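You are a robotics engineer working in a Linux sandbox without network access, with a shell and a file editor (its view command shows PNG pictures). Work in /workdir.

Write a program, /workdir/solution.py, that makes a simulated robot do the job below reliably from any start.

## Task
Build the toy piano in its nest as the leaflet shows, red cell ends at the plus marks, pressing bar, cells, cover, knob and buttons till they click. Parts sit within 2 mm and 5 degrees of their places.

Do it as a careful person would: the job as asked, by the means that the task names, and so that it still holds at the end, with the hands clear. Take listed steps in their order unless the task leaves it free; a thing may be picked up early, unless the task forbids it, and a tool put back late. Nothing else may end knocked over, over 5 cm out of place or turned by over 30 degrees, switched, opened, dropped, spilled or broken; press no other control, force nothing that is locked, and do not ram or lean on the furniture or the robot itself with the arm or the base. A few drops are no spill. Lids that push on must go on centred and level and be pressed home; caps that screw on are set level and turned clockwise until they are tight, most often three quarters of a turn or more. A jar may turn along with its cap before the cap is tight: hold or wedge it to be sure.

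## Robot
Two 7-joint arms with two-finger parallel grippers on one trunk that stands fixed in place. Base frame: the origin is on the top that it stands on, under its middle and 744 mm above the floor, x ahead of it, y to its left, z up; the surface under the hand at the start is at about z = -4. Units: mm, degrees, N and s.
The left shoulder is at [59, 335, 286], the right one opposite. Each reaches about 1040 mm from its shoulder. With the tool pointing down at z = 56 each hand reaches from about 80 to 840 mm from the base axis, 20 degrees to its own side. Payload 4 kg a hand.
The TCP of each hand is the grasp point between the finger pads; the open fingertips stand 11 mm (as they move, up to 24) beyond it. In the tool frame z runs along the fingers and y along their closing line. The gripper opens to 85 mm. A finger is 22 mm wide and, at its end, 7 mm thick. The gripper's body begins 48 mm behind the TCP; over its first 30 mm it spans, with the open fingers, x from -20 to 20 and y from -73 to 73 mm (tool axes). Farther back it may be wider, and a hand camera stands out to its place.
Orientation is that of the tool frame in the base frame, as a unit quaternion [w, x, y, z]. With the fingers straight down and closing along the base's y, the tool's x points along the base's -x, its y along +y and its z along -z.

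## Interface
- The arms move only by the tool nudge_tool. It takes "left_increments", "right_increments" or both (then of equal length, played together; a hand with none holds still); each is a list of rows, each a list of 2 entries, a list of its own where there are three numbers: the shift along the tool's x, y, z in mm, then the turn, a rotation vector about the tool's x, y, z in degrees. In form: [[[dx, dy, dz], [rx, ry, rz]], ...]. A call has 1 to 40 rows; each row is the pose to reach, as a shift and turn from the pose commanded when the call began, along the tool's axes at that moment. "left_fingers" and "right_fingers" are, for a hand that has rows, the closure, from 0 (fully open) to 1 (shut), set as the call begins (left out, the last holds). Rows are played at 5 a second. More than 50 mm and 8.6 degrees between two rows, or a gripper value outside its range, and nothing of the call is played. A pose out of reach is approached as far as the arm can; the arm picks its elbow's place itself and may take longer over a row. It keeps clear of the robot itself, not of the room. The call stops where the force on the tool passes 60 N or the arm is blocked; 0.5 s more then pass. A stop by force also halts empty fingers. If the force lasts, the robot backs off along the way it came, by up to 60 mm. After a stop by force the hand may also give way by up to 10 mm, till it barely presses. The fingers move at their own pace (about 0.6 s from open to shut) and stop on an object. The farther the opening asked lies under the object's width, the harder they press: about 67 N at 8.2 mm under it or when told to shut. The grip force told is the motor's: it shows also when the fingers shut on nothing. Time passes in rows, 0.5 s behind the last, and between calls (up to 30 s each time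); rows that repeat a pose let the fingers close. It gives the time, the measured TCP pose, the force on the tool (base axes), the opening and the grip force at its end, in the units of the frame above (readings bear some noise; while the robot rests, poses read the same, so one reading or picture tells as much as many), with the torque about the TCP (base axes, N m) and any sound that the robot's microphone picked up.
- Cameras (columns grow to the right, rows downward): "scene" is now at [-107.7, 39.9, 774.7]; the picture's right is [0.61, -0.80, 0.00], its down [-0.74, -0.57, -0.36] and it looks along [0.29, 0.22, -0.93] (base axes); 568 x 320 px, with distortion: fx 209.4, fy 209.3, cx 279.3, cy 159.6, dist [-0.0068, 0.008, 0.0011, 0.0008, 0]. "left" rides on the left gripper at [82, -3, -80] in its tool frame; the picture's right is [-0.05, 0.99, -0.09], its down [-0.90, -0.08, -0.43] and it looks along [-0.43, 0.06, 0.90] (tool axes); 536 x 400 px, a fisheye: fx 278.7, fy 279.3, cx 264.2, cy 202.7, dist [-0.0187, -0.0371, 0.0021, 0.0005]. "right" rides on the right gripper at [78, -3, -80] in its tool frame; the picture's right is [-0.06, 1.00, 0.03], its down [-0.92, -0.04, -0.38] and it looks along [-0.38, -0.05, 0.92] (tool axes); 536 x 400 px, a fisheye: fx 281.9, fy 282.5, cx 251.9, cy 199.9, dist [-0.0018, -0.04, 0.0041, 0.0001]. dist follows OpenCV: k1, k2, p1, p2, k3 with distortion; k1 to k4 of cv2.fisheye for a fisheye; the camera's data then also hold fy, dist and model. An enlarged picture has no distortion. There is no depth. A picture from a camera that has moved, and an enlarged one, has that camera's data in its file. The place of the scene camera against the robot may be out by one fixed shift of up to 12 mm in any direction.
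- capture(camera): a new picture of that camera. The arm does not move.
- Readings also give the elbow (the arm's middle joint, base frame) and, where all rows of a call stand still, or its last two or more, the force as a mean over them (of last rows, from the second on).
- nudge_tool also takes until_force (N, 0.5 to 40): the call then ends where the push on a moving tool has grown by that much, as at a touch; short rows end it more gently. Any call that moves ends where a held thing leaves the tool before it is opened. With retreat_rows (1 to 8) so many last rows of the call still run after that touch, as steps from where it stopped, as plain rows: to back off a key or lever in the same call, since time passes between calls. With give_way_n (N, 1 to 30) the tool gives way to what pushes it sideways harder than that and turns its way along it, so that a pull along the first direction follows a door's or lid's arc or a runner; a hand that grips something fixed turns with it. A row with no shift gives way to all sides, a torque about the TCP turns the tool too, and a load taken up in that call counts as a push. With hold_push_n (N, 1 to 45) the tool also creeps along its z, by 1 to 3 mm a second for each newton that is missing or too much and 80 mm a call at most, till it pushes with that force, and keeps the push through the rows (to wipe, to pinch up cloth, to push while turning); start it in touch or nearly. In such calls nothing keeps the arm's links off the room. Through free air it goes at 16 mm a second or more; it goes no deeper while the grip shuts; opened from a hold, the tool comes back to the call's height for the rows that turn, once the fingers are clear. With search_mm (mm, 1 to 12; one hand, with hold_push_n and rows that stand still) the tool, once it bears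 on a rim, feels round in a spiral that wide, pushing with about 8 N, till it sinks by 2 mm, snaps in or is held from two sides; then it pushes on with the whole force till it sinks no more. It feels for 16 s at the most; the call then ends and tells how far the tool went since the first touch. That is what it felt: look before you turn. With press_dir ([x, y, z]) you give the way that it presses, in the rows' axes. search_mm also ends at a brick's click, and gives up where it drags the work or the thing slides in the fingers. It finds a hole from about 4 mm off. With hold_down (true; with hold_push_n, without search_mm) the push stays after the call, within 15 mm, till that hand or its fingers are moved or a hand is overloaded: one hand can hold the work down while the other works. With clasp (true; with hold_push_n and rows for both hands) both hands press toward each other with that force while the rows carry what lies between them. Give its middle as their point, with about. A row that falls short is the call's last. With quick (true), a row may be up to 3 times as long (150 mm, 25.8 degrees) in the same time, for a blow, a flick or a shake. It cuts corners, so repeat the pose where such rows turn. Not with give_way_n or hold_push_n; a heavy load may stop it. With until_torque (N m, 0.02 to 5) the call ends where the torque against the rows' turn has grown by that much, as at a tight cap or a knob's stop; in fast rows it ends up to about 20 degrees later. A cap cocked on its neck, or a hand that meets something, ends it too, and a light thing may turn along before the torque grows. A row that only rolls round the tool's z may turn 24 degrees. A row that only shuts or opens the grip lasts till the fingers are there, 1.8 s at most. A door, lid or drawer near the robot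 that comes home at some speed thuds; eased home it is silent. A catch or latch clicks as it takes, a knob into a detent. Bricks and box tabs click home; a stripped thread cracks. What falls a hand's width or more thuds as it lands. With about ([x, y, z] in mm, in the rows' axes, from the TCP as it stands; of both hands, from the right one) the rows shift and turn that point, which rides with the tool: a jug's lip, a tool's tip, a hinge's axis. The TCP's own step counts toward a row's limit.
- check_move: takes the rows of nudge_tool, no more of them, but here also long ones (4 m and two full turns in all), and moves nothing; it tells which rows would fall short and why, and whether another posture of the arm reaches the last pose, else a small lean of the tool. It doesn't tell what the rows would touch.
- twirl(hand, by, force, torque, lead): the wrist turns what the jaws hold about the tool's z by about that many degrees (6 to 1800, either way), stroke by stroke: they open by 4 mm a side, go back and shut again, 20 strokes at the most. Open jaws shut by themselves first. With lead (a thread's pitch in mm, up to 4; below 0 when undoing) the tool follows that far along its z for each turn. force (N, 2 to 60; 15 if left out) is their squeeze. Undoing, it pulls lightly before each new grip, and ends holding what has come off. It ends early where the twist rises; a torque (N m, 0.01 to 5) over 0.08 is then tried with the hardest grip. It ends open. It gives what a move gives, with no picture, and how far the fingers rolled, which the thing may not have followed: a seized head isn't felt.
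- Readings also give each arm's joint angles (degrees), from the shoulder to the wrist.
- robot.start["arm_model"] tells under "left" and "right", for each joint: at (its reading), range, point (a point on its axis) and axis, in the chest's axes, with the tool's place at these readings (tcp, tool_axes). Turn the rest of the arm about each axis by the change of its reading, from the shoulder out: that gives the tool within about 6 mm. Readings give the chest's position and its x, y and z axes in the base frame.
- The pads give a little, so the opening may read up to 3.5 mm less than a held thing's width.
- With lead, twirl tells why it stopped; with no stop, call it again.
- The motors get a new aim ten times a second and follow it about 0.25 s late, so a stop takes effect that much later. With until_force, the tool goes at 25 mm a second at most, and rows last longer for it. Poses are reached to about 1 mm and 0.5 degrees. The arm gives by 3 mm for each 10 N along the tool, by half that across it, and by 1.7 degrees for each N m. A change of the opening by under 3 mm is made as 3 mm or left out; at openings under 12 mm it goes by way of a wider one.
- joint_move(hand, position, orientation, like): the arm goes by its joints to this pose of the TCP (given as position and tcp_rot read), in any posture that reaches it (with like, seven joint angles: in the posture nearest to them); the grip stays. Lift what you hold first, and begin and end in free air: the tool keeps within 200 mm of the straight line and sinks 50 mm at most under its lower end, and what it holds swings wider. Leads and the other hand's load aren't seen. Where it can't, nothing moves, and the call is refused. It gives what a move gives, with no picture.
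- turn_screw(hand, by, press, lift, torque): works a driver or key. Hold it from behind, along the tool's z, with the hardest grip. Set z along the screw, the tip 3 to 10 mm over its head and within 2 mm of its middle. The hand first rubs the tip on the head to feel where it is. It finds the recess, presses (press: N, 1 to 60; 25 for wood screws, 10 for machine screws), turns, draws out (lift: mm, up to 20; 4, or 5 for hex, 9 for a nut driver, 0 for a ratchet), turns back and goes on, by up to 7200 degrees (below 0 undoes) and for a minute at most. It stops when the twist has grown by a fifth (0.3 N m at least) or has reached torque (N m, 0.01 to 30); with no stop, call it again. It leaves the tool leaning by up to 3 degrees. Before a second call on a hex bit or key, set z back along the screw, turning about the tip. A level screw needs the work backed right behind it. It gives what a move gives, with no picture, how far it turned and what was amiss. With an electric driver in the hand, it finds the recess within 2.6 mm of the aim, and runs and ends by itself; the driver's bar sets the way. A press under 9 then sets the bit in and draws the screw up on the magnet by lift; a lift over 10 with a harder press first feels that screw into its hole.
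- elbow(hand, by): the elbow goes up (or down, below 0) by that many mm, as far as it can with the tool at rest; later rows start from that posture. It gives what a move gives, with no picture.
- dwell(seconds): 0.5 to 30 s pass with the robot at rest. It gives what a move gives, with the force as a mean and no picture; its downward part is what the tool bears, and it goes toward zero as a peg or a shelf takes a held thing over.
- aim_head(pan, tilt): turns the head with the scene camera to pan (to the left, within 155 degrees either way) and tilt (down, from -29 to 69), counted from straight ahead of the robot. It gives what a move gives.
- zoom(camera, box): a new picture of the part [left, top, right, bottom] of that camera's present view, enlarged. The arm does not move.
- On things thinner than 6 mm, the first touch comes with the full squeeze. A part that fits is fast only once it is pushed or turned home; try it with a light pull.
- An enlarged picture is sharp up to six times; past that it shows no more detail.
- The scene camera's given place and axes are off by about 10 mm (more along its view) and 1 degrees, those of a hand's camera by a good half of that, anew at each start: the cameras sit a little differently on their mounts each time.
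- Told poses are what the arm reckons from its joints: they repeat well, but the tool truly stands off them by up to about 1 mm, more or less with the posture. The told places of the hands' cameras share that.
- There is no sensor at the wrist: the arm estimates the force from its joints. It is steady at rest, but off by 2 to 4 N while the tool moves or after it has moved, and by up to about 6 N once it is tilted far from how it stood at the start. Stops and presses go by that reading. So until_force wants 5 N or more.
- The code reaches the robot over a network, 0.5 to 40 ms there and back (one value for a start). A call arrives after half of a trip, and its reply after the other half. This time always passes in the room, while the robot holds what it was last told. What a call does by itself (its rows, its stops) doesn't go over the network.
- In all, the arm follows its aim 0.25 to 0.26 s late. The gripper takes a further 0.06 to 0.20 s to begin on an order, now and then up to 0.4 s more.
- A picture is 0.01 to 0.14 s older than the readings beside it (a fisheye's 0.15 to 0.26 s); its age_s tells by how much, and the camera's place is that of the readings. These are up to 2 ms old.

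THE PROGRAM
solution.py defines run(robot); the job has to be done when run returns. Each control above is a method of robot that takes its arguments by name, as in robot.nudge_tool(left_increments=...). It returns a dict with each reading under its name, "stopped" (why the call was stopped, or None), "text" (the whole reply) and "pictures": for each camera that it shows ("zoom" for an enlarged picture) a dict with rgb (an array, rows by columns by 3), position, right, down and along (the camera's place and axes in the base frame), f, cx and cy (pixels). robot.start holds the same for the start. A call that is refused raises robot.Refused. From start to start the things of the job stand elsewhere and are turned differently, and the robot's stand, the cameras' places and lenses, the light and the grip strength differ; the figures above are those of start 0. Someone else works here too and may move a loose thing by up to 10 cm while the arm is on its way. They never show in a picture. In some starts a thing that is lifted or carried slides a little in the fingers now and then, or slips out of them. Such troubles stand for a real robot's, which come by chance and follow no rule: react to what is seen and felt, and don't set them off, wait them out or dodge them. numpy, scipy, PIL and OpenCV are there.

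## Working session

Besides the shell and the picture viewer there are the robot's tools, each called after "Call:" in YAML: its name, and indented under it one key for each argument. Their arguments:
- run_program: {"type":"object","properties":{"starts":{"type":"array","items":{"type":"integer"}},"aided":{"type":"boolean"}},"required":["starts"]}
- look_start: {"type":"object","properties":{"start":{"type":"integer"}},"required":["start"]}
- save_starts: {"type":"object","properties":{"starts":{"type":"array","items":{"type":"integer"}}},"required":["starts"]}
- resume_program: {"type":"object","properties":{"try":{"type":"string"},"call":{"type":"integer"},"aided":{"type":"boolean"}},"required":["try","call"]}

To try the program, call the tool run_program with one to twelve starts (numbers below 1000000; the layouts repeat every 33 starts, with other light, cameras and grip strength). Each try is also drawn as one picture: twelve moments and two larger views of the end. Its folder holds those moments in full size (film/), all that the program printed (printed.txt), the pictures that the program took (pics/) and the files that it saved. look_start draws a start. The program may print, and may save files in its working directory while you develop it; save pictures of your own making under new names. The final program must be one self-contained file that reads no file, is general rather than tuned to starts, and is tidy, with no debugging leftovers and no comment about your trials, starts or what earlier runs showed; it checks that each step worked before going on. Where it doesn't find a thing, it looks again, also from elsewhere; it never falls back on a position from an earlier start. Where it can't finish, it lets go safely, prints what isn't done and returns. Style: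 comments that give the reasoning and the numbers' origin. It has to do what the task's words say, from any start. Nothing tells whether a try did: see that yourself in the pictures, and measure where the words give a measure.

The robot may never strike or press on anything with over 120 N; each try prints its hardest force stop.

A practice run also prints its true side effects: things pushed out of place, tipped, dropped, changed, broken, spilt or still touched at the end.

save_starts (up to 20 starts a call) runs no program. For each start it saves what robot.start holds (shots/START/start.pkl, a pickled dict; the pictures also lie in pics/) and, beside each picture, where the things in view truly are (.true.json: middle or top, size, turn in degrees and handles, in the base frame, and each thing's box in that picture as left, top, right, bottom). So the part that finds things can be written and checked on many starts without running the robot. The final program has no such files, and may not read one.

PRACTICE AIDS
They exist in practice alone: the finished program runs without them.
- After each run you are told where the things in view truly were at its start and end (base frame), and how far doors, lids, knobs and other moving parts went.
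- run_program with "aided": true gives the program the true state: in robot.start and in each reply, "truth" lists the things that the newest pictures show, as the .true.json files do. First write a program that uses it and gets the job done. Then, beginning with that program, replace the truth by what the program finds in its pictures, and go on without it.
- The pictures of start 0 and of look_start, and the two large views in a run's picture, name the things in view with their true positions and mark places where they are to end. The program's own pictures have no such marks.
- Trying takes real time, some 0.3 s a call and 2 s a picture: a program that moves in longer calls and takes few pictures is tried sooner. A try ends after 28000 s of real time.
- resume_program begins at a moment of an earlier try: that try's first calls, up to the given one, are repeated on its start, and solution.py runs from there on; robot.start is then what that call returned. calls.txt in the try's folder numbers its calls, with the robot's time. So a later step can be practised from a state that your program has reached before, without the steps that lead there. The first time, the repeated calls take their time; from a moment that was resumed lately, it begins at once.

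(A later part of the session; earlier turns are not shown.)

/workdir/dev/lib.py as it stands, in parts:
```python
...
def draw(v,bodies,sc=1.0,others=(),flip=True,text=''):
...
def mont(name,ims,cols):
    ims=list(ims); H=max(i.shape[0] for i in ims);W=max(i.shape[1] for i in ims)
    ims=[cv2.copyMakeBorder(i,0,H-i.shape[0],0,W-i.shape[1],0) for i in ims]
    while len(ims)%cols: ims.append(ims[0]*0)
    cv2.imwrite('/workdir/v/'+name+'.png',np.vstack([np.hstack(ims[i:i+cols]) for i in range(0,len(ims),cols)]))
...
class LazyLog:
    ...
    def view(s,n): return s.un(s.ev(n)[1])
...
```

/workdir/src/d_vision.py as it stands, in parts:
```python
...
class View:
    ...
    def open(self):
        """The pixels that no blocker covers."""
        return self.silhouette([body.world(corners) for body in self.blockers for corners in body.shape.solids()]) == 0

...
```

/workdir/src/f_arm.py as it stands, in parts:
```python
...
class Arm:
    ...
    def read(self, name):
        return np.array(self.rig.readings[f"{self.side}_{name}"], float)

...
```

Call:
run_program:
  starts: [133,134,135,136,137,138,139,140,141,142,143,144]
  aided: true

```text
start 133: the program ran to its end; ended at 1482 s after 530 calls; force stops 0; side effects: none; picture: runs/031_start133/film.png
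truly, at the start (base frame, mm): contact board middle [422.0, -24.0, 12.0], turned 100.0 degrees; dome strip middle [473.0, -27.0, 13.0], turned -89.0 degrees; red piano key middle [406.0, 323.0, 8.0], turned 139.0 degrees; orange piano key middle [101.0, 180.0, 4.0], turned 12.0 degrees; yellow piano key middle [263.0, 263.0, 8.0], turned 158.0 degrees; green piano key middle [364.0, 172.0, 8.0], turned -51.0 degrees; teal piano key middle [541.0, 241.0, 4.0], turned 147.0 degrees; blue piano key middle [333.0, 457.0, 4.0], turned 56.0 degrees; purple piano key middle [126.0, 7.0, 4.0], turned 170.0 degrees; pink piano key middle [320.0, 250.0, 8.0], turned 1.0 degrees; large speaker middle [573.0, -325.0, 3.0], turned 49.0 degrees; key bar middle [521.0, -46.0, 15.0], turned 85.0 degrees; dry cell middle [386.0, -218.0, 4.0], turned 156.0 degrees; dry cell middle [423.0, -379.0, 10.0], turned 176.0 degrees; dry cell middle [357.0, -517.0, 4.0], turned 125.0 degrees; piano cover middle [248.0, -384.0, 20.0], turned -86.0 degrees
truly, at the end (base frame, mm): contact board middle [426.0, -21.0, 12.0], turned -79.0 degrees; dome strip middle [256.0, -61.0, 14.0], turned -89.0 degrees; red piano key middle [406.0, 323.0, 8.0], turned 139.0 degrees; orange piano key middle [101.0, 180.0, 4.0], turned 12.0 degrees; yellow piano key middle [263.0, 263.0, 8.0], turned 158.0 degrees; green piano key middle [364.0, 172.0, 8.0], turned -51.0 degrees; teal piano key middle [541.0, 241.0, 4.0], turned 147.0 degrees; blue piano key middle [333.0, 457.0, 4.0], turned 56.0 degrees; purple piano key middle [126.0, 7.0, 4.0], turned 170.0 degrees; pink piano key middle [320.0, 250.0, 8.0], turned 1.0 degrees; large speaker middle [573.0, -325.0, 3.0], turned 49.0 degrees; key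 bar middle [524.0, -45.0, 15.0], turned 85.0 degrees; dry cell middle [386.0, -218.0, 4.0], turned 156.0 degrees; dry cell middle [423.0, -379.0, 10.0], turned 176.0 degrees; dry cell middle [357.0, -517.0, 4.0], turned 125.0 degrees; piano cover middle [248.0, -384.0, 20.0], turned -86.0 degrees

start 134: the program ran to its end; ended at 389 s after 160 calls; force stops 0; side effects: none; picture: runs/031_start134/film.png
truly, at the start (base frame, mm): contact board middle [419.0, -106.0, 10.0], turned -86.0 degrees; dome strip middle [473.0, -110.0, 11.0], turned -94.0 degrees; red piano key middle [222.0, 404.0, 3.0], turned 110.0 degrees; orange piano key middle [333.0, 257.0, 6.0], turned 100.0 degrees; yellow piano key middle [268.0, 195.0, 6.0], turned 106.0 degrees; green piano key middle [431.0, 260.0, 6.0], turned 8.0 degrees; teal piano key middle [344.0, 131.0, 6.0], turned -109.0 degrees; blue piano key middle [587.0, 209.0, 3.0], turned 154.0 degrees; purple piano key middle [396.0, 380.0, 6.0], turned -79.0 degrees; pink piano key middle [182.0, 128.0, 3.0], turned 23.0 degrees; large speaker middle [445.0, -556.0, 2.0], turned 63.0 degrees; key bar middle [512.0, -128.0, 13.0], turned 79.0 degrees; dry cell middle [358.0, -311.0, 12.0], turned 87.0 degrees; dry cell middle [353.0, -397.0, 12.0], turned 87.0 degrees; dry cell middle [275.0, -543.0, 3.0], turned -38.0 degrees; piano cover middle [182.0, -415.0, 19.0], turned -97.0 degrees
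truly, at the end (base frame, mm): contact board middle [233.0, -92.0, 9.0], turned -95.0 degrees; dome strip middle [233.0, -91.0, 15.0], turned 86.0 degrees; red piano key middle [222.0, 404.0, 3.0], turned 110.0 degrees; orange piano key middle [333.0, 257.0, 6.0], turned 100.0 degrees; yellow piano key middle [268.0, 195.0, 6.0], turned 106.0 degrees; green piano key middle [431.0, 260.0, 6.0], turned 8.0 degrees; teal piano key middle [344.0, 131.0, 6.0], turned -109.0 degrees; blue piano key middle [587.0, 209.0, 3.0], turned 154.0 degrees; purple piano key middle [396.0, 380.0, 6.0], turned -79.0 degrees; pink piano key middle [182.0, 128.0, 3.0], turned 23.0 degrees; large speaker middle [445.0, -556.0, 2.0], turned 63.0 degrees; key bar middle [512.0, -128.0, 13.0], turned 79.0 degrees; dry cell middle [358.0, -311.0, 12.0], turned 87.0 degrees; dry cell middle [353.0, -397.0, 12.0], turned 87.0 degrees; dry cell middle [275.0, -543.0, 3.0], turned -38.0 degrees; piano cover middle [182.0, -415.0, 19.0], turned -97.0 degrees

start 135: the program ran to its end; ended at 362 s after 157 calls; force stops 0; side effects: none; picture: runs/031_start135/film.png
truly, at the start (base frame, mm): contact board middle [443.0, -94.0, 11.0], turned 100.0 degrees; dome strip middle [492.0, -82.0, 12.0], turned -79.0 degrees; red piano key middle [503.0, 311.0, 4.0], turned 1.0 degrees; orange piano key middle [323.0, 430.0, 4.0], turned -96.0 degrees; yellow piano key middle [374.0, 244.0, 8.0], turned 101.0 degrees; green piano key middle [232.0, 186.0, 8.0], turned 81.0 degrees; teal piano key middle [425.0, 151.0, 8.0], turned 49.0 degrees; blue piano key middle [555.0, 235.0, 4.0], turned 97.0 degrees; purple piano key middle [363.0, 324.0, 8.0], turned 64.0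 degrees; pink piano key middle [316.0, 122.0, 8.0], turned -91.0 degrees; large speaker middle [646.0, -389.0, 3.0], turned -147.0 degrees; key bar middle [555.0, -75.0, 9.0], turned 97.0 degrees; dry cell middle [449.0, -302.0, 10.0], turned 108.0 degrees; dry cell middle [461.0, -433.0, 10.0], turned 19.0 degrees; dry cell middle [495.0, -517.0, 10.0], turned -152.0 degrees; piano cover middle [244.0, -470.0, 21.0], turned 114.0 degrees
truly, at the end (base frame, mm): contact board middle [253.0, -128.0, 11.0], turned -79.0 degrees; dome strip middle [253.0, -128.0, 17.0], turned 101.0 degrees; red piano key middle [503.0, 311.0, 4.0], turned 1.0 degrees; orange piano key middle [323.0, 430.0, 4.0], turned -96.0 degrees; yellow piano key middle [374.0, 244.0, 8.0], turned 101.0 degrees; green piano key middle [232.0, 186.0, 8.0], turned 81.0 degrees; teal piano key middle [425.0, 151.0, 8.0], turned 49.0 degrees; blue piano key middle [555.0, 235.0, 4.0], turned 97.0 degrees; purple piano key middle [363.0, 324.0, 8.0], turned 64.0 degrees; pink piano key middle [316.0, 122.0, 8.0], turned -91.0 degrees; large speaker middle [646.0, -389.0, 3.0], turned -147.0 degrees; key bar middle [555.0, -75.0, 9.0], turned 97.0 degrees; dry cell middle [449.0, -302.0, 10.0], turned 108.0 degrees; dry cell middle [461.0, -433.0, 10.0], turned 19.0 degrees; dry cell middle [495.0, -517.0, 10.0], turned -152.0 degrees; piano cover middle [244.0, -470.0, 21.0], turned 114.0 degrees

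start 136: the program ran to its end; ended at 579 s after 236 calls; force stops 0; side effects: none; picture: runs/031_start136/film.png
truly, at the start (base frame, mm): contact board middle [486.0, 157.0, 13.0], turned 76.0 degrees; dome strip middle [533.0, 146.0, 14.0], turned -100.0 degrees; red piano key middle [662.0, 422.0, 6.0], turned -80.0 degrees; orange piano key middle [529.0, 673.0, 6.0], turned 103.0 degrees; yellow piano key middle [475.0, 387.0, 10.0], turned 67.0 degrees; green piano key middle [493.0, 430.0, 10.0], turned -123.0 degrees; teal piano key middle [224.0, 319.0, 6.0], turned -23.0 degrees; blue piano key middle [429.0, 578.0, 10.0], turned 56.0 degrees; purple piano key middle [375.0, 385.0, 10.0], turned -120.0 degrees; pink piano key middle [433.0, 508.0, 10.0], turned -105.0 degrees; large speaker middle [290.0, -22.0, 5.0], turned 96.0 degrees; key bar middle [578.0, 115.0, 16.0], turned 72.0 degrees; dry cell middle [451.0, -138.0, 12.0], turned 40.0 degrees; dry cell middle [347.0, -140.0, 6.0], turned 7.0 degrees; dry cell middle [338.0, -273.0, 12.0], turned -51.0 degrees; piano cover middle [148.0, -119.0, 23.0], turned -90.0 degrees
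truly, at the end (base frame, mm): contact board middle [293.0, 190.0, 13.0], turned 79.0 degrees; dome strip middle [293.0, 190.0, 19.0], turned -101.0 degrees; red piano key middle [662.0, 422.0, 6.0], turned -80.0 degrees; orange piano key middle [529.0, 673.0, 6.0], turned 103.0 degrees; yellow piano key middle [475.0, 387.0, 10.0], turned 67.0 degrees; green piano key middle [493.0, 430.0, 10.0], turned -123.0 degrees; teal piano key middle [224.0, 319.0, 6.0], turned -23.0 degrees; blue piano key middle [429.0, 578.0, 10.0], turned 56.0 degrees; purple piano key middle [375.0, 385.0, 10.0], turned -120.0 degrees; pink piano key middle [433.0, 508.0, 10.0], turned -105.0 degrees; large speaker middle [290.0, -22.0, 5.0], turned 96.0 degrees; key bar middle [578.0, 115.0, 16.0], turned 72.0 degrees; dry cell middle [451.0, -138.0, 12.0], turned 40.0 degrees; dry cell middle [347.0, -140.0, 6.0], turned 7.0 degrees; dry cell middle [338.0, -273.0, 12.0], turned -51.0 degrees; piano cover middle [148.0, -119.0, 23.0], turned -90.0 degrees

start 137: the program ran to its end; ended at 1011 s after 396 calls; force stops 0; side effects: none; picture: runs/031_start137/film.png
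truly, at the start (base frame, mm): contact board middle [510.0, 309.0, 13.0], turned 74.0 degrees; dome strip middle [560.0, 297.0, 14.0], turned -105.0 degrees; red piano key middle [569.0, 519.0, 10.0], turned -132.0 degrees; orange piano key middle [188.0, 508.0, 6.0], turned 152.0 degrees; yellow piano key middle [721.0, 536.0, 6.0], turned -155.0 degrees; green piano key middle [552.0, 795.0, 6.0], turned 70.0 degrees; teal piano key middle [408.0, 576.0, 10.0], turned 179.0 degrees; blue piano key middle [568.0, 627.0, 10.0], turned 64.0 degrees; purple piano key middle [467.0, 726.0, 10.0], turned 146.0 degrees; pink piano key middle [622.0, 682.0, 10.0], turned -122.0 degrees; large speaker middle [259.0, -29.0, 5.0], turned 126.0 degrees; key bar middle [611.0, 300.0, 16.0], turned 75.0 degrees; dry cell middle [429.0, 122.0, 11.0], turned -88.0 degrees; dry cell middle [296.0, 105.0, 6.0], turned 78.0 degrees; dry cell middle [363.0, -35.0, 11.0], turned 93.0 degrees; piano cover middle [173.0, 90.0, 21.0], turned -102.0 degrees
truly, at the end (base frame, mm): contact board middle [338.0, 360.0, 12.0], turned -104.0 degrees; dome strip middle [338.0, 360.0, 17.0], turned 76.0 degrees; red piano key middle [569.0, 519.0, 10.0], turned -132.0 degrees; orange piano key middle [188.0, 508.0, 6.0], turned 152.0 degrees; yellow piano key middle [721.0, 536.0, 6.0], turned -155.0 degrees; green piano key middle [552.0, 795.0, 6.0], turned 70.0 degrees; teal piano key middle [408.0, 576.0, 10.0], turned 179.0 degrees; blue piano key middle [568.0, 627.0, 10.0], turned 64.0 degrees; purple piano key middle [467.0, 726.0, 10.0], turned 146.0 degrees; pink piano key middle [622.0, 682.0, 10.0], turned -122.0 degrees; large speaker middle [259.0, -29.0, 5.0], turned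 126.0 degrees; key bar middle [611.0, 300.0, 16.0], turned 75.0 degrees; dry cell middle [429.0, 122.0, 11.0], turned -88.0 degrees; dry cell middle [296.0, 105.0, 6.0], turned 78.0 degrees; dry cell middle [363.0, -35.0, 11.0], turned 93.0 degrees; piano cover middle [173.0, 90.0, 21.0], turned -102.0 degrees

start 138: the program ran to its end; ended at 466 s after 193 calls; force stops 0; side effects: none; picture: runs/031_start138/film.png
truly, at the start (base frame, mm): contact board middle [441.0, -63.0, 8.0], turned -96.0 degrees; dome strip middle [488.0, -67.0, 9.0], turned -92.0 degrees; red piano key middle [382.0, 457.0, 1.0], turned 73.0 degrees; orange piano key middle [307.0, 205.0, 6.0], turned 70.0 degrees; yellow piano key middle [306.0, 315.0, 6.0], turned -115.0 degrees; green piano key middle [588.0, 211.0, 1.0], turned 113.0 degrees; teal piano key middle [160.0, 485.0, 1.0], turned -84.0 degrees; blue piano key middle [430.0, 164.0, 6.0], turned -129.0 degrees; purple piano key middle [54.0, 186.0, 1.0], turned -18.0 degrees; pink piano key middle [77.0, 32.0, 1.0], turned 2.0 degrees; large speaker middle [429.0, -454.0, 7.0], turned 59.0 degrees; key bar middle [532.0, -85.0, 11.0], turned -87.0 degrees; dry cell middle [400.0, -281.0, 12.0], turned -93.0 degrees; dry cell middle [433.0, -345.0, 7.0], turned 178.0 degrees; dry cell middle [382.0, -497.0, 7.0], turned -168.0 degrees; piano cover middle [188.0, -371.0, 18.0], turned -91.0 degrees
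truly, at the end (base frame, mm): contact board middle [244.0, -59.0, 8.0], turned -92.0 degrees; dome strip middle [244.0, -59.0, 15.0], turned 88.0 degrees; red piano key middle [382.0, 457.0, 1.0], turned 73.0 degrees; orange piano key middle [307.0, 205.0, 6.0], turned 70.0 degrees; yellow piano key middle [306.0, 315.0, 6.0], turned -115.0 degrees; green piano key middle [588.0, 211.0, 1.0], turned 113.0 degrees; teal piano key middle [160.0, 485.0, 1.0], turned -84.0 degrees; blue piano key middle [430.0, 164.0, 6.0], turned -129.0 degrees; purple piano key middle [54.0, 186.0, 1.0], turned -18.0 degrees; pink piano key middle [77.0, 32.0, 1.0], turned 2.0 degrees; large speaker middle [429.0, -454.0, 7.0], turned 59.0 degrees; key bar middle [532.0, -85.0, 11.0], turned -87.0 degrees; dry cell middle [400.0, -281.0, 12.0], turned -93.0 degrees; dry cell middle [433.0, -345.0, 7.0], turned 178.0 degrees; dry cell middle [382.0, -497.0, 7.0], turned -168.0 degrees; piano cover middle [188.0, -371.0, 18.0], turned -91.0 degrees

start 139: the program ran to its end; ended at 1173 s after 422 calls; force stops 0; side effects: piano strip was dropped, not set down; picture: runs/031_start139/film.png
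truly, at the start (base frame, mm): contact board middle [489.0, 164.0, 5.0], turned 74.0 degrees; dome strip middle [532.0, 154.0, 6.0], turned -103.0 degrees; red piano key middle [560.0, 387.0, 2.0], turned -74.0 degrees; orange piano key middle [580.0, 491.0, 2.0], turned 74.0 degrees; yellow piano key middle [397.0, 471.0, 2.0], turned -105.0 degrees; green piano key middle [581.0, 438.0, 2.0], turned 80.0 degrees; teal piano key middle [428.0, 683.0, -2.0], turned -135.0 degrees; blue piano key middle [614.0, 681.0, -2.0], turned 80.0 degrees; purple piano key middle [719.0, 387.0, -2.0], turned -69.0 degrees; pink piano key middle [412.0, 549.0, 2.0], turned -114.0 degrees; large speaker middle [289.0, -256.0, -3.0], turned 168.0 degrees; key bar middle [571.0, 153.0, 8.0], turned 71.0 degrees; dry cell middle [401.0, -51.0, 7.0], turned -100.0 degrees; dry cell middle [387.0, -133.0, 7.0], turned -100.0 degrees; dry cell middle [372.0, -215.0, 7.0], turned -100.0 degrees; piano cover middle [171.0, -116.0, 13.0], turned -105.0 degrees
truly, at the end (base frame, mm): contact board middle [299.0, 209.0, 4.0], turned -103.0 degrees; dome strip middle [451.0, 171.0, 4.0], turned -108.0 degrees; red piano key middle [560.0, 387.0, 2.0], turned -74.0 degrees; orange piano key middle [580.0, 491.0, 2.0], turned 74.0 degrees; yellow piano key middle [397.0, 471.0, 2.0], turned -105.0 degrees; green piano key middle [581.0, 438.0, 2.0], turned 80.0 degrees; teal piano key middle [428.0, 683.0, -2.0], turned -135.0 degrees; blue piano key middle [614.0, 681.0, -2.0], turned 80.0 degrees; purple piano key middle [719.0, 387.0, -2.0], turned -69.0 degrees; pink piano key middle [412.0, 549.0, 2.0], turned -114.0 degrees; large speaker middle [289.0, -256.0, -3.0], turned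 168.0 degrees; key bar middle [571.0, 153.0, 8.0], turned 71.0 degrees; dry cell middle [401.0, -51.0, 7.0], turned -100.0 degrees; dry cell middle [387.0, -133.0, 7.0], turned -100.0 degrees; dry cell middle [372.0, -215.0, 7.0], turned -100.0 degrees; piano cover middle [171.0, -116.0, 13.0], turned -105.0 degrees

start 140: the program ran to its end; ended at 2757 s after 904 calls; force stops 0; side effects: piano strip was dropped, not set down; picture: runs/031_start140/film.png
truly, at the start (base frame, mm): contact board middle [441.0, 345.0, 5.0], turned 81.0 degrees; dome strip middle [493.0, 350.0, 6.0], turned -88.0 degrees; red piano key middle [408.0, 712.0, 2.0], turned 3.0 degrees; orange piano key middle [144.0, 751.0, -2.0], turned -165.0 degrees; yellow piano key middle [567.0, 634.0, -2.0], turned 177.0 degrees; green piano key middle [422.0, 876.0, -2.0], turned -87.0 degrees; teal piano key middle [301.0, 679.0, 2.0], turned -86.0 degrees; blue piano key middle [312.0, 621.0, 2.0], turned -75.0 degrees; purple piano key middle [165.0, 560.0, -2.0], turned -16.0 degrees; pink piano key middle [429.0, 598.0, 2.0], turned -38.0 degrees; large speaker middle [497.0, -114.0, 1.0], turned 176.0 degrees; key bar middle [548.0, 346.0, 8.0], turned 91.0 degrees; dry cell middle [419.0, 179.0, -2.0], turned 131.0 degrees; dry cell middle [429.0, 26.0, 4.0], turned 45.0 degrees; dry cell middle [429.0, -115.0, 4.0], turned -43.0 degrees; piano cover middle [165.0, 31.0, 14.0], turned -83.0 degrees
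truly, at the end (base frame, mm): contact board middle [252.0, 341.0, 4.0], turned 92.0 degrees; dome strip middle [418.0, 355.0, -1.0], turned -88.0 degrees; red piano key middle [408.0, 712.0, 2.0], turned 3.0 degrees; orange piano key middle [144.0, 751.0, -2.0], turned -165.0 degrees; yellow piano key middle [567.0, 634.0, -2.0], turned 177.0 degrees; green piano key middle [422.0, 876.0, -2.0], turned -87.0 degrees; teal piano key middle [301.0, 679.0, 2.0], turned -86.0 degrees; blue piano key middle [312.0, 621.0, 2.0], turned -75.0 degrees; purple piano key middle [165.0, 560.0, -2.0], turned -16.0 degrees; pink piano key middle [429.0, 598.0, 2.0], turned -38.0 degrees; large speaker middle [497.0, -114.0, 1.0], turned 176.0 degrees; key bar middle [548.0, 346.0, 8.0], turned 91.0 degrees; dry cell middle [419.0, 179.0, -2.0], turned 131.0 degrees; dry cell middle [429.0, 26.0, 4.0], turned 45.0 degrees; dry cell middle [429.0, -115.0, 4.0], turned -43.0 degrees; piano cover middle [165.0, 31.0, 14.0], turned -83.0 degrees

start 141: the program ran to its end; ended at 533 s after 214 calls; force stops 0; side effects: none; picture: runs/031_start141/film.png
truly, at the start (base frame, mm): contact board middle [423.0, 242.0, 14.0], turned -95.0 degrees; dome strip middle [474.0, 249.0, 16.0], turned -88.0 degrees; red piano key middle [77.0, 537.0, 7.0], turned 18.0 degrees; orange piano key middle [249.0, 537.0, 11.0], turned 123.0 degrees; yellow piano key middle [356.0, 645.0, 11.0], turned -33.0 degrees; green piano key middle [271.0, 452.0, 11.0], turned -68.0 degrees; teal piano key middle [261.0, 639.0, 11.0], turned -118.0 degrees; blue piano key middle [530.0, 540.0, 7.0], turned 148.0 degrees; purple piano key middle [371.0, 486.0, 11.0],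 turned -130.0 degrees; pink piano key middle [238.0, 755.0, 7.0], turned -64.0 degrees; large speaker middle [584.0, -106.0, 6.0], turned -81.0 degrees; key bar middle [506.0, 228.0, 17.0], turned 93.0 degrees; dry cell middle [379.0, 24.0, 17.0], turned -85.0 degrees; dry cell middle [366.0, -13.0, 13.0], turned 14.0 degrees; dry cell middle [395.0, -153.0, 17.0], turned -85.0 degrees; piano cover middle [171.0, -73.0, 23.0], turned -95.0 degrees
truly, at the end (base frame, mm): contact board middle [231.0, 239.0, 14.0], turned -88.0 degrees; dome strip middle [231.0, 239.0, 19.0], turned -88.0 degrees; red piano key middle [77.0, 537.0, 7.0], turned 18.0 degrees; orange piano key middle [249.0, 537.0, 11.0], turned 123.0 degrees; yellow piano key middle [356.0, 645.0, 11.0], turned -33.0 degrees; green piano key middle [271.0, 452.0, 11.0], turned -68.0 degrees; teal piano key middle [261.0, 639.0, 11.0], turned -118.0 degrees; blue piano key middle [530.0, 540.0, 7.0], turned 148.0 degrees; purple piano key middle [371.0, 486.0, 11.0], turned -130.0 degrees; pink piano key middle [238.0, 755.0, 7.0], turned -64.0 degrees; large speaker middle [584.0, -106.0, 6.0], turned -81.0 degrees; key bar middle [509.0, 229.0, 17.0], turned 93.0 degrees; dry cell middle [379.0, 24.0, 17.0], turned -85.0 degrees; dry cell middle [366.0, -13.0, 13.0], turned 14.0 degrees; dry cell middle [395.0, -153.0, 17.0], turned -85.0 degrees; piano cover middle [171.0, -73.0, 23.0], turned -95.0 degrees

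start 142: the program ran to its end; ended at 642 s after 260 calls; force stops 0; side effects: none; picture: runs/031_start142/film.png
truly, at the start (base frame, mm): contact board middle [467.0, 197.0, 7.0], turned 84.0 degrees; dome strip middle [520.0, 191.0, 8.0], turned -98.0 degrees; red piano key middle [347.0, 537.0, 3.0], turned -89.0 degrees; orange piano key middle [516.0, 440.0, 3.0], turned 66.0 degrees; yellow piano key middle [351.0, 613.0, 3.0], turned -124.0 degrees; green piano key middle [533.0, 599.0, 3.0], turned -129.0 degrees; teal piano key middle [656.0, 457.0, -1.0], turned -4.0 degrees; blue piano key middle [156.0, 379.0, -1.0], turned 17.0 degrees; purple piano key middle [658.0, 678.0, -1.0], turned 80.0 degrees; pink piano key middle [248.0, 622.0, -1.0], turned -15.0 degrees; large speaker middle [497.0, -200.0, -1.0], turned -128.0 degrees; key bar middle [557.0, 197.0, 10.0], turned 85.0 degrees; dry cell middle [370.0, 30.0, -1.0], turned -88.0 degrees; dry cell middle [382.0, -66.0, 5.0], turned -24.0 degrees; dry cell middle [395.0, -251.0, 5.0], turned -139.0 degrees; piano cover middle [199.0, -72.0, 15.0], turned -123.0 degrees
truly, at the end (base frame, mm): contact board middle [284.0, 223.0, 6.0], turned 82.0 degrees; dome strip middle [284.0, 223.0, 11.0], turned -97.0 degrees; red piano key middle [347.0, 537.0, 3.0], turned -89.0 degrees; orange piano key middle [516.0, 440.0, 3.0], turned 66.0 degrees; yellow piano key middle [351.0, 613.0, 3.0], turned -124.0 degrees; green piano key middle [533.0, 599.0, 3.0], turned -129.0 degrees; teal piano key middle [656.0, 457.0, -1.0], turned -4.0 degrees; blue piano key middle [156.0, 379.0, -1.0], turned 17.0 degrees; purple piano key middle [658.0, 678.0, -1.0],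 turned 80.0 degrees; pink piano key middle [248.0, 622.0, -1.0], turned -15.0 degrees; large speaker middle [497.0, -200.0, -1.0], turned -128.0 degrees; key bar middle [557.0, 197.0, 10.0], turned 85.0 degrees; dry cell middle [370.0, 30.0, -1.0], turned -88.0 degrees; dry cell middle [382.0, -66.0, 5.0], turned -24.0 degrees; dry cell middle [395.0, -251.0, 5.0], turned -139.0 degrees; piano cover middle [199.0, -72.0, 15.0], turned -123.0 degrees

start 143: the program ran to its end; ended at 423 s after 173 calls; force stops 0; side effects: none; picture: runs/031_start143/film.png
truly, at the start (base frame, mm): contact board middle [427.0, 327.0, 10.0], turned 92.0 degrees; dome strip middle [476.0, 325.0, 11.0], turned -87.0 degrees; red piano key middle [364.0, 689.0, 6.0], turned -80.0 degrees; orange piano key middle [414.0, 534.0, 6.0], turned 81.0 degrees; yellow piano key middle [279.0, 577.0, 6.0], turned 137.0 degrees; green piano key middle [259.0, 820.0, 2.0], turned 95.0 degrees; teal piano key middle [356.0, 747.0, 6.0], turned 82.0 degrees; blue piano key middle [233.0, 714.0, 6.0], turned 122.0 degrees; purple piano key middle [536.0, 591.0, 2.0], turned -81.0 degrees; pink piano key middle [73.0, 616.0, 2.0], turned 61.0 degrees; large speaker middle [591.0, -39.0, 1.0], turned -100.0 degrees; key bar middle [511.0, 322.0, 13.0], turned -83.0 degrees; dry cell middle [321.0, 83.0, 2.0], turned 114.0 degrees; dry cell middle [378.0, 15.0, 11.0], turned -101.0 degrees; dry cell middle [408.0, -134.0, 6.0], turned 94.0 degrees; piano cover middle [157.0, -12.0, 18.0], turned -85.0 degrees
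truly, at the end (base frame, mm): contact board middle [236.0, 312.0, 8.0], turned 93.0 degrees; dome strip middle [235.0, 312.0, 14.0], turned -87.0 degrees; red piano key middle [364.0, 689.0, 6.0], turned -80.0 degrees; orange piano key middle [414.0, 534.0, 6.0], turned 81.0 degrees; yellow piano key middle [279.0, 577.0, 6.0], turned 137.0 degrees; green piano key middle [259.0, 820.0, 2.0], turned 95.0 degrees; teal piano key middle [356.0, 747.0, 6.0], turned 82.0 degrees; blue piano key middle [233.0, 714.0, 6.0], turned 122.0 degrees; purple piano key middle [536.0, 591.0, 2.0], turned -81.0 degrees; pink piano key middle [73.0, 616.0, 2.0], turned 61.0 degrees; large speaker middle [591.0, -39.0, 1.0], turned -100.0 degrees; key bar middle [511.0, 322.0, 13.0], turned -83.0 degrees; dry cell middle [321.0, 83.0, 2.0], turned 114.0 degrees; dry cell middle [378.0, 15.0, 11.0], turned -101.0 degrees; dry cell middle [408.0, -134.0, 6.0], turned 94.0 degrees; piano cover middle [157.0, -12.0, 18.0], turned -85.0 degrees

start 144: the program ran to its end; ended at 914 s after 360 calls; force stops 0; side effects: none; picture: runs/031_start144/film.png
truly, at the start (base frame, mm): contact board middle [360.0, 306.0, 6.0], turned -76.0 degrees; dome strip middle [415.0, 312.0, 8.0], turned -85.0 degrees; red piano key middle [296.0, 616.0, 2.0], turned 104.0 degrees; orange piano key middle [179.0, 689.0, 2.0], turned 92.0 degrees; yellow piano key middle [314.0, 512.0, 2.0], turned -97.0 degrees; green piano key middle [310.0, 684.0, 2.0], turned -73.0 degrees; teal piano key middle [189.0, 577.0, 2.0], turned 159.0 degrees; blue piano key middle [484.0, 626.0, -1.0], turned -66.0 degrees; purple piano key middle [192.0, 488.0, 2.0], turned -111.0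 degrees; pink piano key middle [39.0, 497.0, -1.0], turned -27.0 degrees; large speaker middle [500.0, -142.0, 2.0], turned -107.0 degrees; key bar middle [447.0, 313.0, 9.0], turned 94.0 degrees; dry cell middle [372.0, 128.0, -1.0], turned 6.0 degrees; dry cell middle [383.0, 12.0, 5.0], turned 3.0 degrees; dry cell middle [388.0, -140.0, 5.0], turned -82.0 degrees; piano cover middle [149.0, -63.0, 15.0], turned 82.0 degrees
truly, at the end (base frame, mm): contact board middle [261.0, 306.0, 7.0], turned -85.0 degrees; dome strip middle [174.0, 291.0, 9.0], turned -85.0 degrees; red piano key middle [296.0, 616.0, 2.0], turned 104.0 degrees; orange piano key middle [179.0, 689.0, 2.0], turned 92.0 degrees; yellow piano key middle [314.0, 512.0, 2.0], turned -97.0 degrees; green piano key middle [310.0, 684.0, 2.0], turned -73.0 degrees; teal piano key middle [189.0, 577.0, 2.0], turned 159.0 degrees; blue piano key middle [484.0, 626.0, -1.0], turned -66.0 degrees; purple piano key middle [192.0, 488.0, 2.0], turned -111.0 degrees; pink piano key middle [39.0, 497.0, -1.0], turned -27.0 degrees; large speaker middle [500.0, -142.0, 2.0], turned -107.0 degrees; key bar middle [458.0, 320.0, 9.0], turned 96.0 degrees; dry cell middle [372.0, 128.0, -1.0], turned 6.0 degrees; dry cell middle [383.0, 12.0, 5.0], turned 3.0 degrees; dry cell middle [388.0, -140.0, 5.0], turned -82.0 degrees; piano cover middle [149.0, -63.0, 15.0], turned 82.0 degrees
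```

```bash
cd /workdir; cat > dev/h.sh <<'EOF'
#!/bin/sh
# h.sh run [name]: compact history
grep -E "PLAN|SETBACK|FALLEN|LOST|DROPPED" /workdir/runs/$1/dev.txt | grep -E "${2:-.}" | sed -E 's/ +/ /g; s/\[ /[/g; s/\.[0-9]+ (PLAN|SETBACK|FALLEN)/ \1/; s/(contact board|dome strip|key bar|[a-z]+ (key|knob|button)|cell [0-9]|cover|speaker):? //; s/FALLEN/F/; s/ cpu [0-9]+//; s/ n [0-9]+//; s/PLAN \[[^]]*\]/P/; s/SETBACK/!/; s/([0-9][0-9])\.[0-9]*/\1/g; s/\[([0-9]+), [0-9]+, [0-9]+\] sc/v\1/; s/\(.ASIDE.*/ASIDE/; s/the fingers //; s/it is not where.*/not there/; s/met something beside it/bump/' | tr '\n' ' ' | sed -E 's/ ([0-9]+ F )/\n\1/g; s/ +[0-9]+ (P|!) / \1 /g' | cut -c1-${W:-190} | head -${N:-8}; echo
EOF
chmod +x dev/h.sh; N=16 dev/h.sh 031_start133 board; N=3 dev/h.sh 031_start133 strip; N=5 dev/h.sh 031_start139 strip; N=5 dev/h.sh 031_start140 strip; N=3 dev/h.sh 031_start144 board;  N=10 dev/h.sh 031_start137
```

```text
 P tilt 1 left Grip [14 0] 22 0 0 30   182 DROPPED contact board ! it slipped out of the fingers 
199 F #44 v23 0.42 [232 -59 19] up [0.01 0.65 0.76] [([238, -59, 18], 41)] P tilt 40 left Pinch [14 0. 0.8] 22 -90 0 146 ! it does not lie as it was seen 
242 F #52 v27 0.63 [233 -62 19] up [-0. 0.68 0.73] [([238, -59, 18], 41)] P tilt 43 left Pinch [-14 0. 0.8] 22 90 0 157 ! it does not lie as it was seen 
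270 F #60 v31 0.52 [233 -60 19 ] up [0. 0.68 0.74] [([238, -59, 18], 41)] P tilt 43 left Pinch [28 0. 0.8] 22 -90 0 164 ! it does not lie as it was seen 
308 F #68 v35 0.50 [233 -62 18] up [-0. 0.66 0.75] [([238, -59, 18], 41)] P tilt 41 left Pinch [0. 0. 0.8] 22 90 0 164 ! it does not lie as it was seen 
335 F #76 v39 0.57 [233 -60 19] up [0. 0.68 0.73] [([238, -59, 18], 41)] P tilt 43 left Pinch [-28 0. 0.8] 22 90 0 152 ! it does not lie as it was seen 
363 F #84 v43 0.57 [233 -62 18] up [-0. 0.67 0.74] [([238, -59, 18], 41)] P tilt 42 left Pinch [-42 0. 0.8] 22 90 0 167 ! it does not lie as it was seen 
391 F #92 v47 0.60 [233 -61 18] up [0. 0.68 0.73] [([238, -59, 18], 41)] P tilt 43 left Pinch [-42 0. 0.8] 1.6 90 0 169 ! it does not lie as it was seen 
419 F #100 v51 0.54 [233 -60 18] up [0. 0.66 0.75] [([238, -59, 18], 41)] P tilt 41 left Pinch [-14 0. 0.8] 22 -90 0 178 ! it does not lie as it was seen 
456 F #108 v55 0.59 [233 -62 18] up [-0. 0.67 0.74] [([238, -59, 18], 41)] P tilt 42 left Pinch [-42 0. 0.8] 22 -90 0 181 ! it does not lie as it was seen 
494 F #116 v59 0.59 [233 -61 19] up [0. 0.68 0.73] [([238, -59, 18], 41)] P tilt 43 left Pinch [-28 0. 0.8] 22 -90 0 181 ! it does not lie as it was seen 
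532 F #124 v63 0.60 [233 -62 18] up [-0. 0.67 0.74] [([238, -59, 18], 41)] P tilt 42 left Pinch [-28 0. 0.8] 1.6 90 0 186 ! it does not lie as it was seen 
560 F #132 v67 0.63 [233 -60 18] up [0. 0.67 0.74] [([238, -59, 18], 41)] P tilt 42 left Pinch [42 0. 0.8] 22 -90 0 183 ! it does not lie as it was seen 
601 F #140 v71 0.54 [233 -62 18] up [-0. 0.67 0.74] [([238, -59, 18], 41)] P tilt 42 left Pinch [-14 0. 0.8] 1.6 90 20 181 ! it does not lie as it was seen 
629 F #148 v75 0.70 [233 -61 18] up [0. 0.67 0.74] [([238, -59, 18], 41)] P tilt 42 left Pinch [-42 0. 0.8] 1.6 -90 0 191 ! closed to 18 mm with 0 N on a part 22 mm wide 
715 F #156 v79 0.80 [418 -25 11] up [-0.01 0.07 1. ] [([423, -22, 12], 0)] P tilt 4 right Grip [14 0] 22 0 0 36 ! it does not lie as it was seen  743 LOST the could not be fitted 

 P tilt 0 right Grip [0 0] 16 0 13 18   775 DROPPED dome strip ! it slipped out of the fingers 
797 F #176 v85 0.53 [274 -42 24] up [0.02 0.02 1. ] [([274, -42, 23], 1)] P tilt 2 left Grip [0 0] 16 0 13 56 ! bump 
852 F #190 v89 0.37 [272 -47 24] up [0.03 0.06 1. ] [([273, -43, 23], 1)] P tilt 4 left Pinch [28 0. 1.4] 16 90 0 14 ! it does not lie as it was seen 

 P tilt 0 right Grip [0 0] 16 0 0 0   512 DROPPED dome strip ! it slipped out of the fingers 
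530 F #109 v64 0.00 [366 205 7.22] up [0. -0.66 -0.75] [] ! not there 
571 F #123 v71 0.42 [447 174 7.35] up [-0.1 0.73 0.67] [([449, 173, 8.0], 45)] P tilt 48 left Pinch [42 0. 1.4] 16 90 20 114 ! bump 
637 F #137 v75 0.43 [448 172 7.04] up [-0.11 0.73 0.68] [([449, 173, 8.0], 45)] P tilt 47 left Pinch [14 0. 1.4] 16 90 0 127 ! bump 
676 F #151 v79 0.40 [448 172 6.13] up [-0.11 0.73 0.68] [([450, 172, 8.0], 45)] P tilt 47 left Pinch [-14 0. 1.4] 16 90 0 148 ! bump 

 P tilt 0 right Grip [0 0] 16 0 30 45   629 DROPPED dome strip ! it slipped out of the fingers 
663 F #124 v73 0.29 [418 354 -2.28] up [0. -1. -0.] [([418, 355, -1.0], 96)] ! not there 
819 F #151 v93 0.29 [420 327 -1.16] up [-0. -1. -0.04] [([418, 355, -1.0], 96)] ! not there
1026 F #182 v117 0.27 [416 411 -0.64] up [-0.03 -1. -0.02] [([418, 355, -1.0], 96)] ! not there
1263 F #215 v143 0.17 [559 342 17] up [-0.01 1. 0.08] [] ! not there

 P tilt 0 right Grip [-14 0] 22 0 13 38   163 DROPPED contact board ! it slipped out of the fingers 
176 F #42 v22 0.00 [201 300 -8.8 ] up [-0.01 -0.91 -0.42] [] ! not there 
193 F #47 v26 0.92 [263 305 7. ] up [0.03 -0.08 1. ] [([264, 305, 7.0], 2)] P tilt 5 right Grip [-14 0] 22 0 20 179 ! bump 

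 P tilt 0 left Grip [14 0] 22 0 13 95 ! it slipped out of the fingers 
202 F #44 v24 0.55 [399 384 28] up [0.07 0.75 -0.65] [([400, 384, 29], 132)] P tilt 131 left Pinch [0. 0. 0.8] 1.6 90 20 93   225 DROPPED contact board ! it slipped out of the fingers 
251 F #52 v28 0.00 [380 273 -4.18] up [0.08 0.95 -0.31] [] ! not there 
414 F #75 v50 0.58 [408 386 28] up [0.1 0.69 -0.72] [([409, 386, 29], 137)] P tilt 136 left Pinch [-14 0. 0.8] 22 90 0 98 ! the hands do not get close enough to each other 
500 F #83 v54 0.91 [502 310 12] up [0. -0.02 -1. ] [([503, 311, 13], 180)] P tilt 179 left Pinch [0. 0. 0.8] 22 90 0 75  
587 F #91 v58 0.97 [509 -50 -0.68] up [0. 0.03 1. ] [([510, -51, 0.0], 0)] P tilt 2 right Grip [14 0] 22 0 13 65 ! it slipped out of the fingers 
622 F #99 v62 0.97 [507 -49 -0.8 ] up [-0. 0.03 1. ] [([508, -50, 0.0], 0)] P tilt 2 right Grip [-14 0] 22 0 13 73 ! it slipped out of the fingers 
656 F #107 v66 0.96 [507 -47 -1. ] up [0. -0.03 1. ] [([508, -49, 0.0], 0)] P tilt 2 right Grip [14 0] 22 0 20 93 ! bump 
687 F #115 v70 0.96 [507 -48 -0.68] up [0. 0.03 1. ] [([508, -49, 0.0], 0)] P tilt 2 left Grip [-14 0] 22 0 13 95 ! it slipped out of the fingers 
740 F #123 v74 0.95 [507 -47 -0.18] up [-0. 0.03 1. ] [([507, -47, 0.0], 0)] P tilt 2 right Grip [-14 0] 22 0 20 107 P tilt 0 left Grip [0 0] 16 0 13 8   841 DROPPED dome strip ! it slipped 
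```

```bash
cd /workdir; cat > dev/m.py <<'EOF'
# m.py cols scale run:item ...  (item vN or fN[.k])
exec(open('/workdir/dev/lib.py').read())
cols,sc=int(sys.argv[1]),float(sys.argv[2]); ims=[]; cur=None
for a in sys.argv[3:]:
    if ':' in a: r,a=a.split(':'); r=r if '_' in r else int(r)
    if r!=cur: L=None; L=LazyLog(r); cur=r
    if a[0]=='v': ims.append(draw(L.view(int(a[1:])),[],sc,text='%s %s'%(r,a)))
    else:
        i,_,k=a[1:].partition('.'); e=L[int(i)]; ims.append(draw(e[1]['views'][int(k or 0)],[e[2]],sc,e[1].get('others',()),text='%s %s'%(r,a)))
mont('a',ims,cols)
EOF
python dev/m.py 3 0.8 133:f52.0 f52.1 v28 139:v71 v70 v72 140:v73 v72 144:v26
```

```text
(no output)
```

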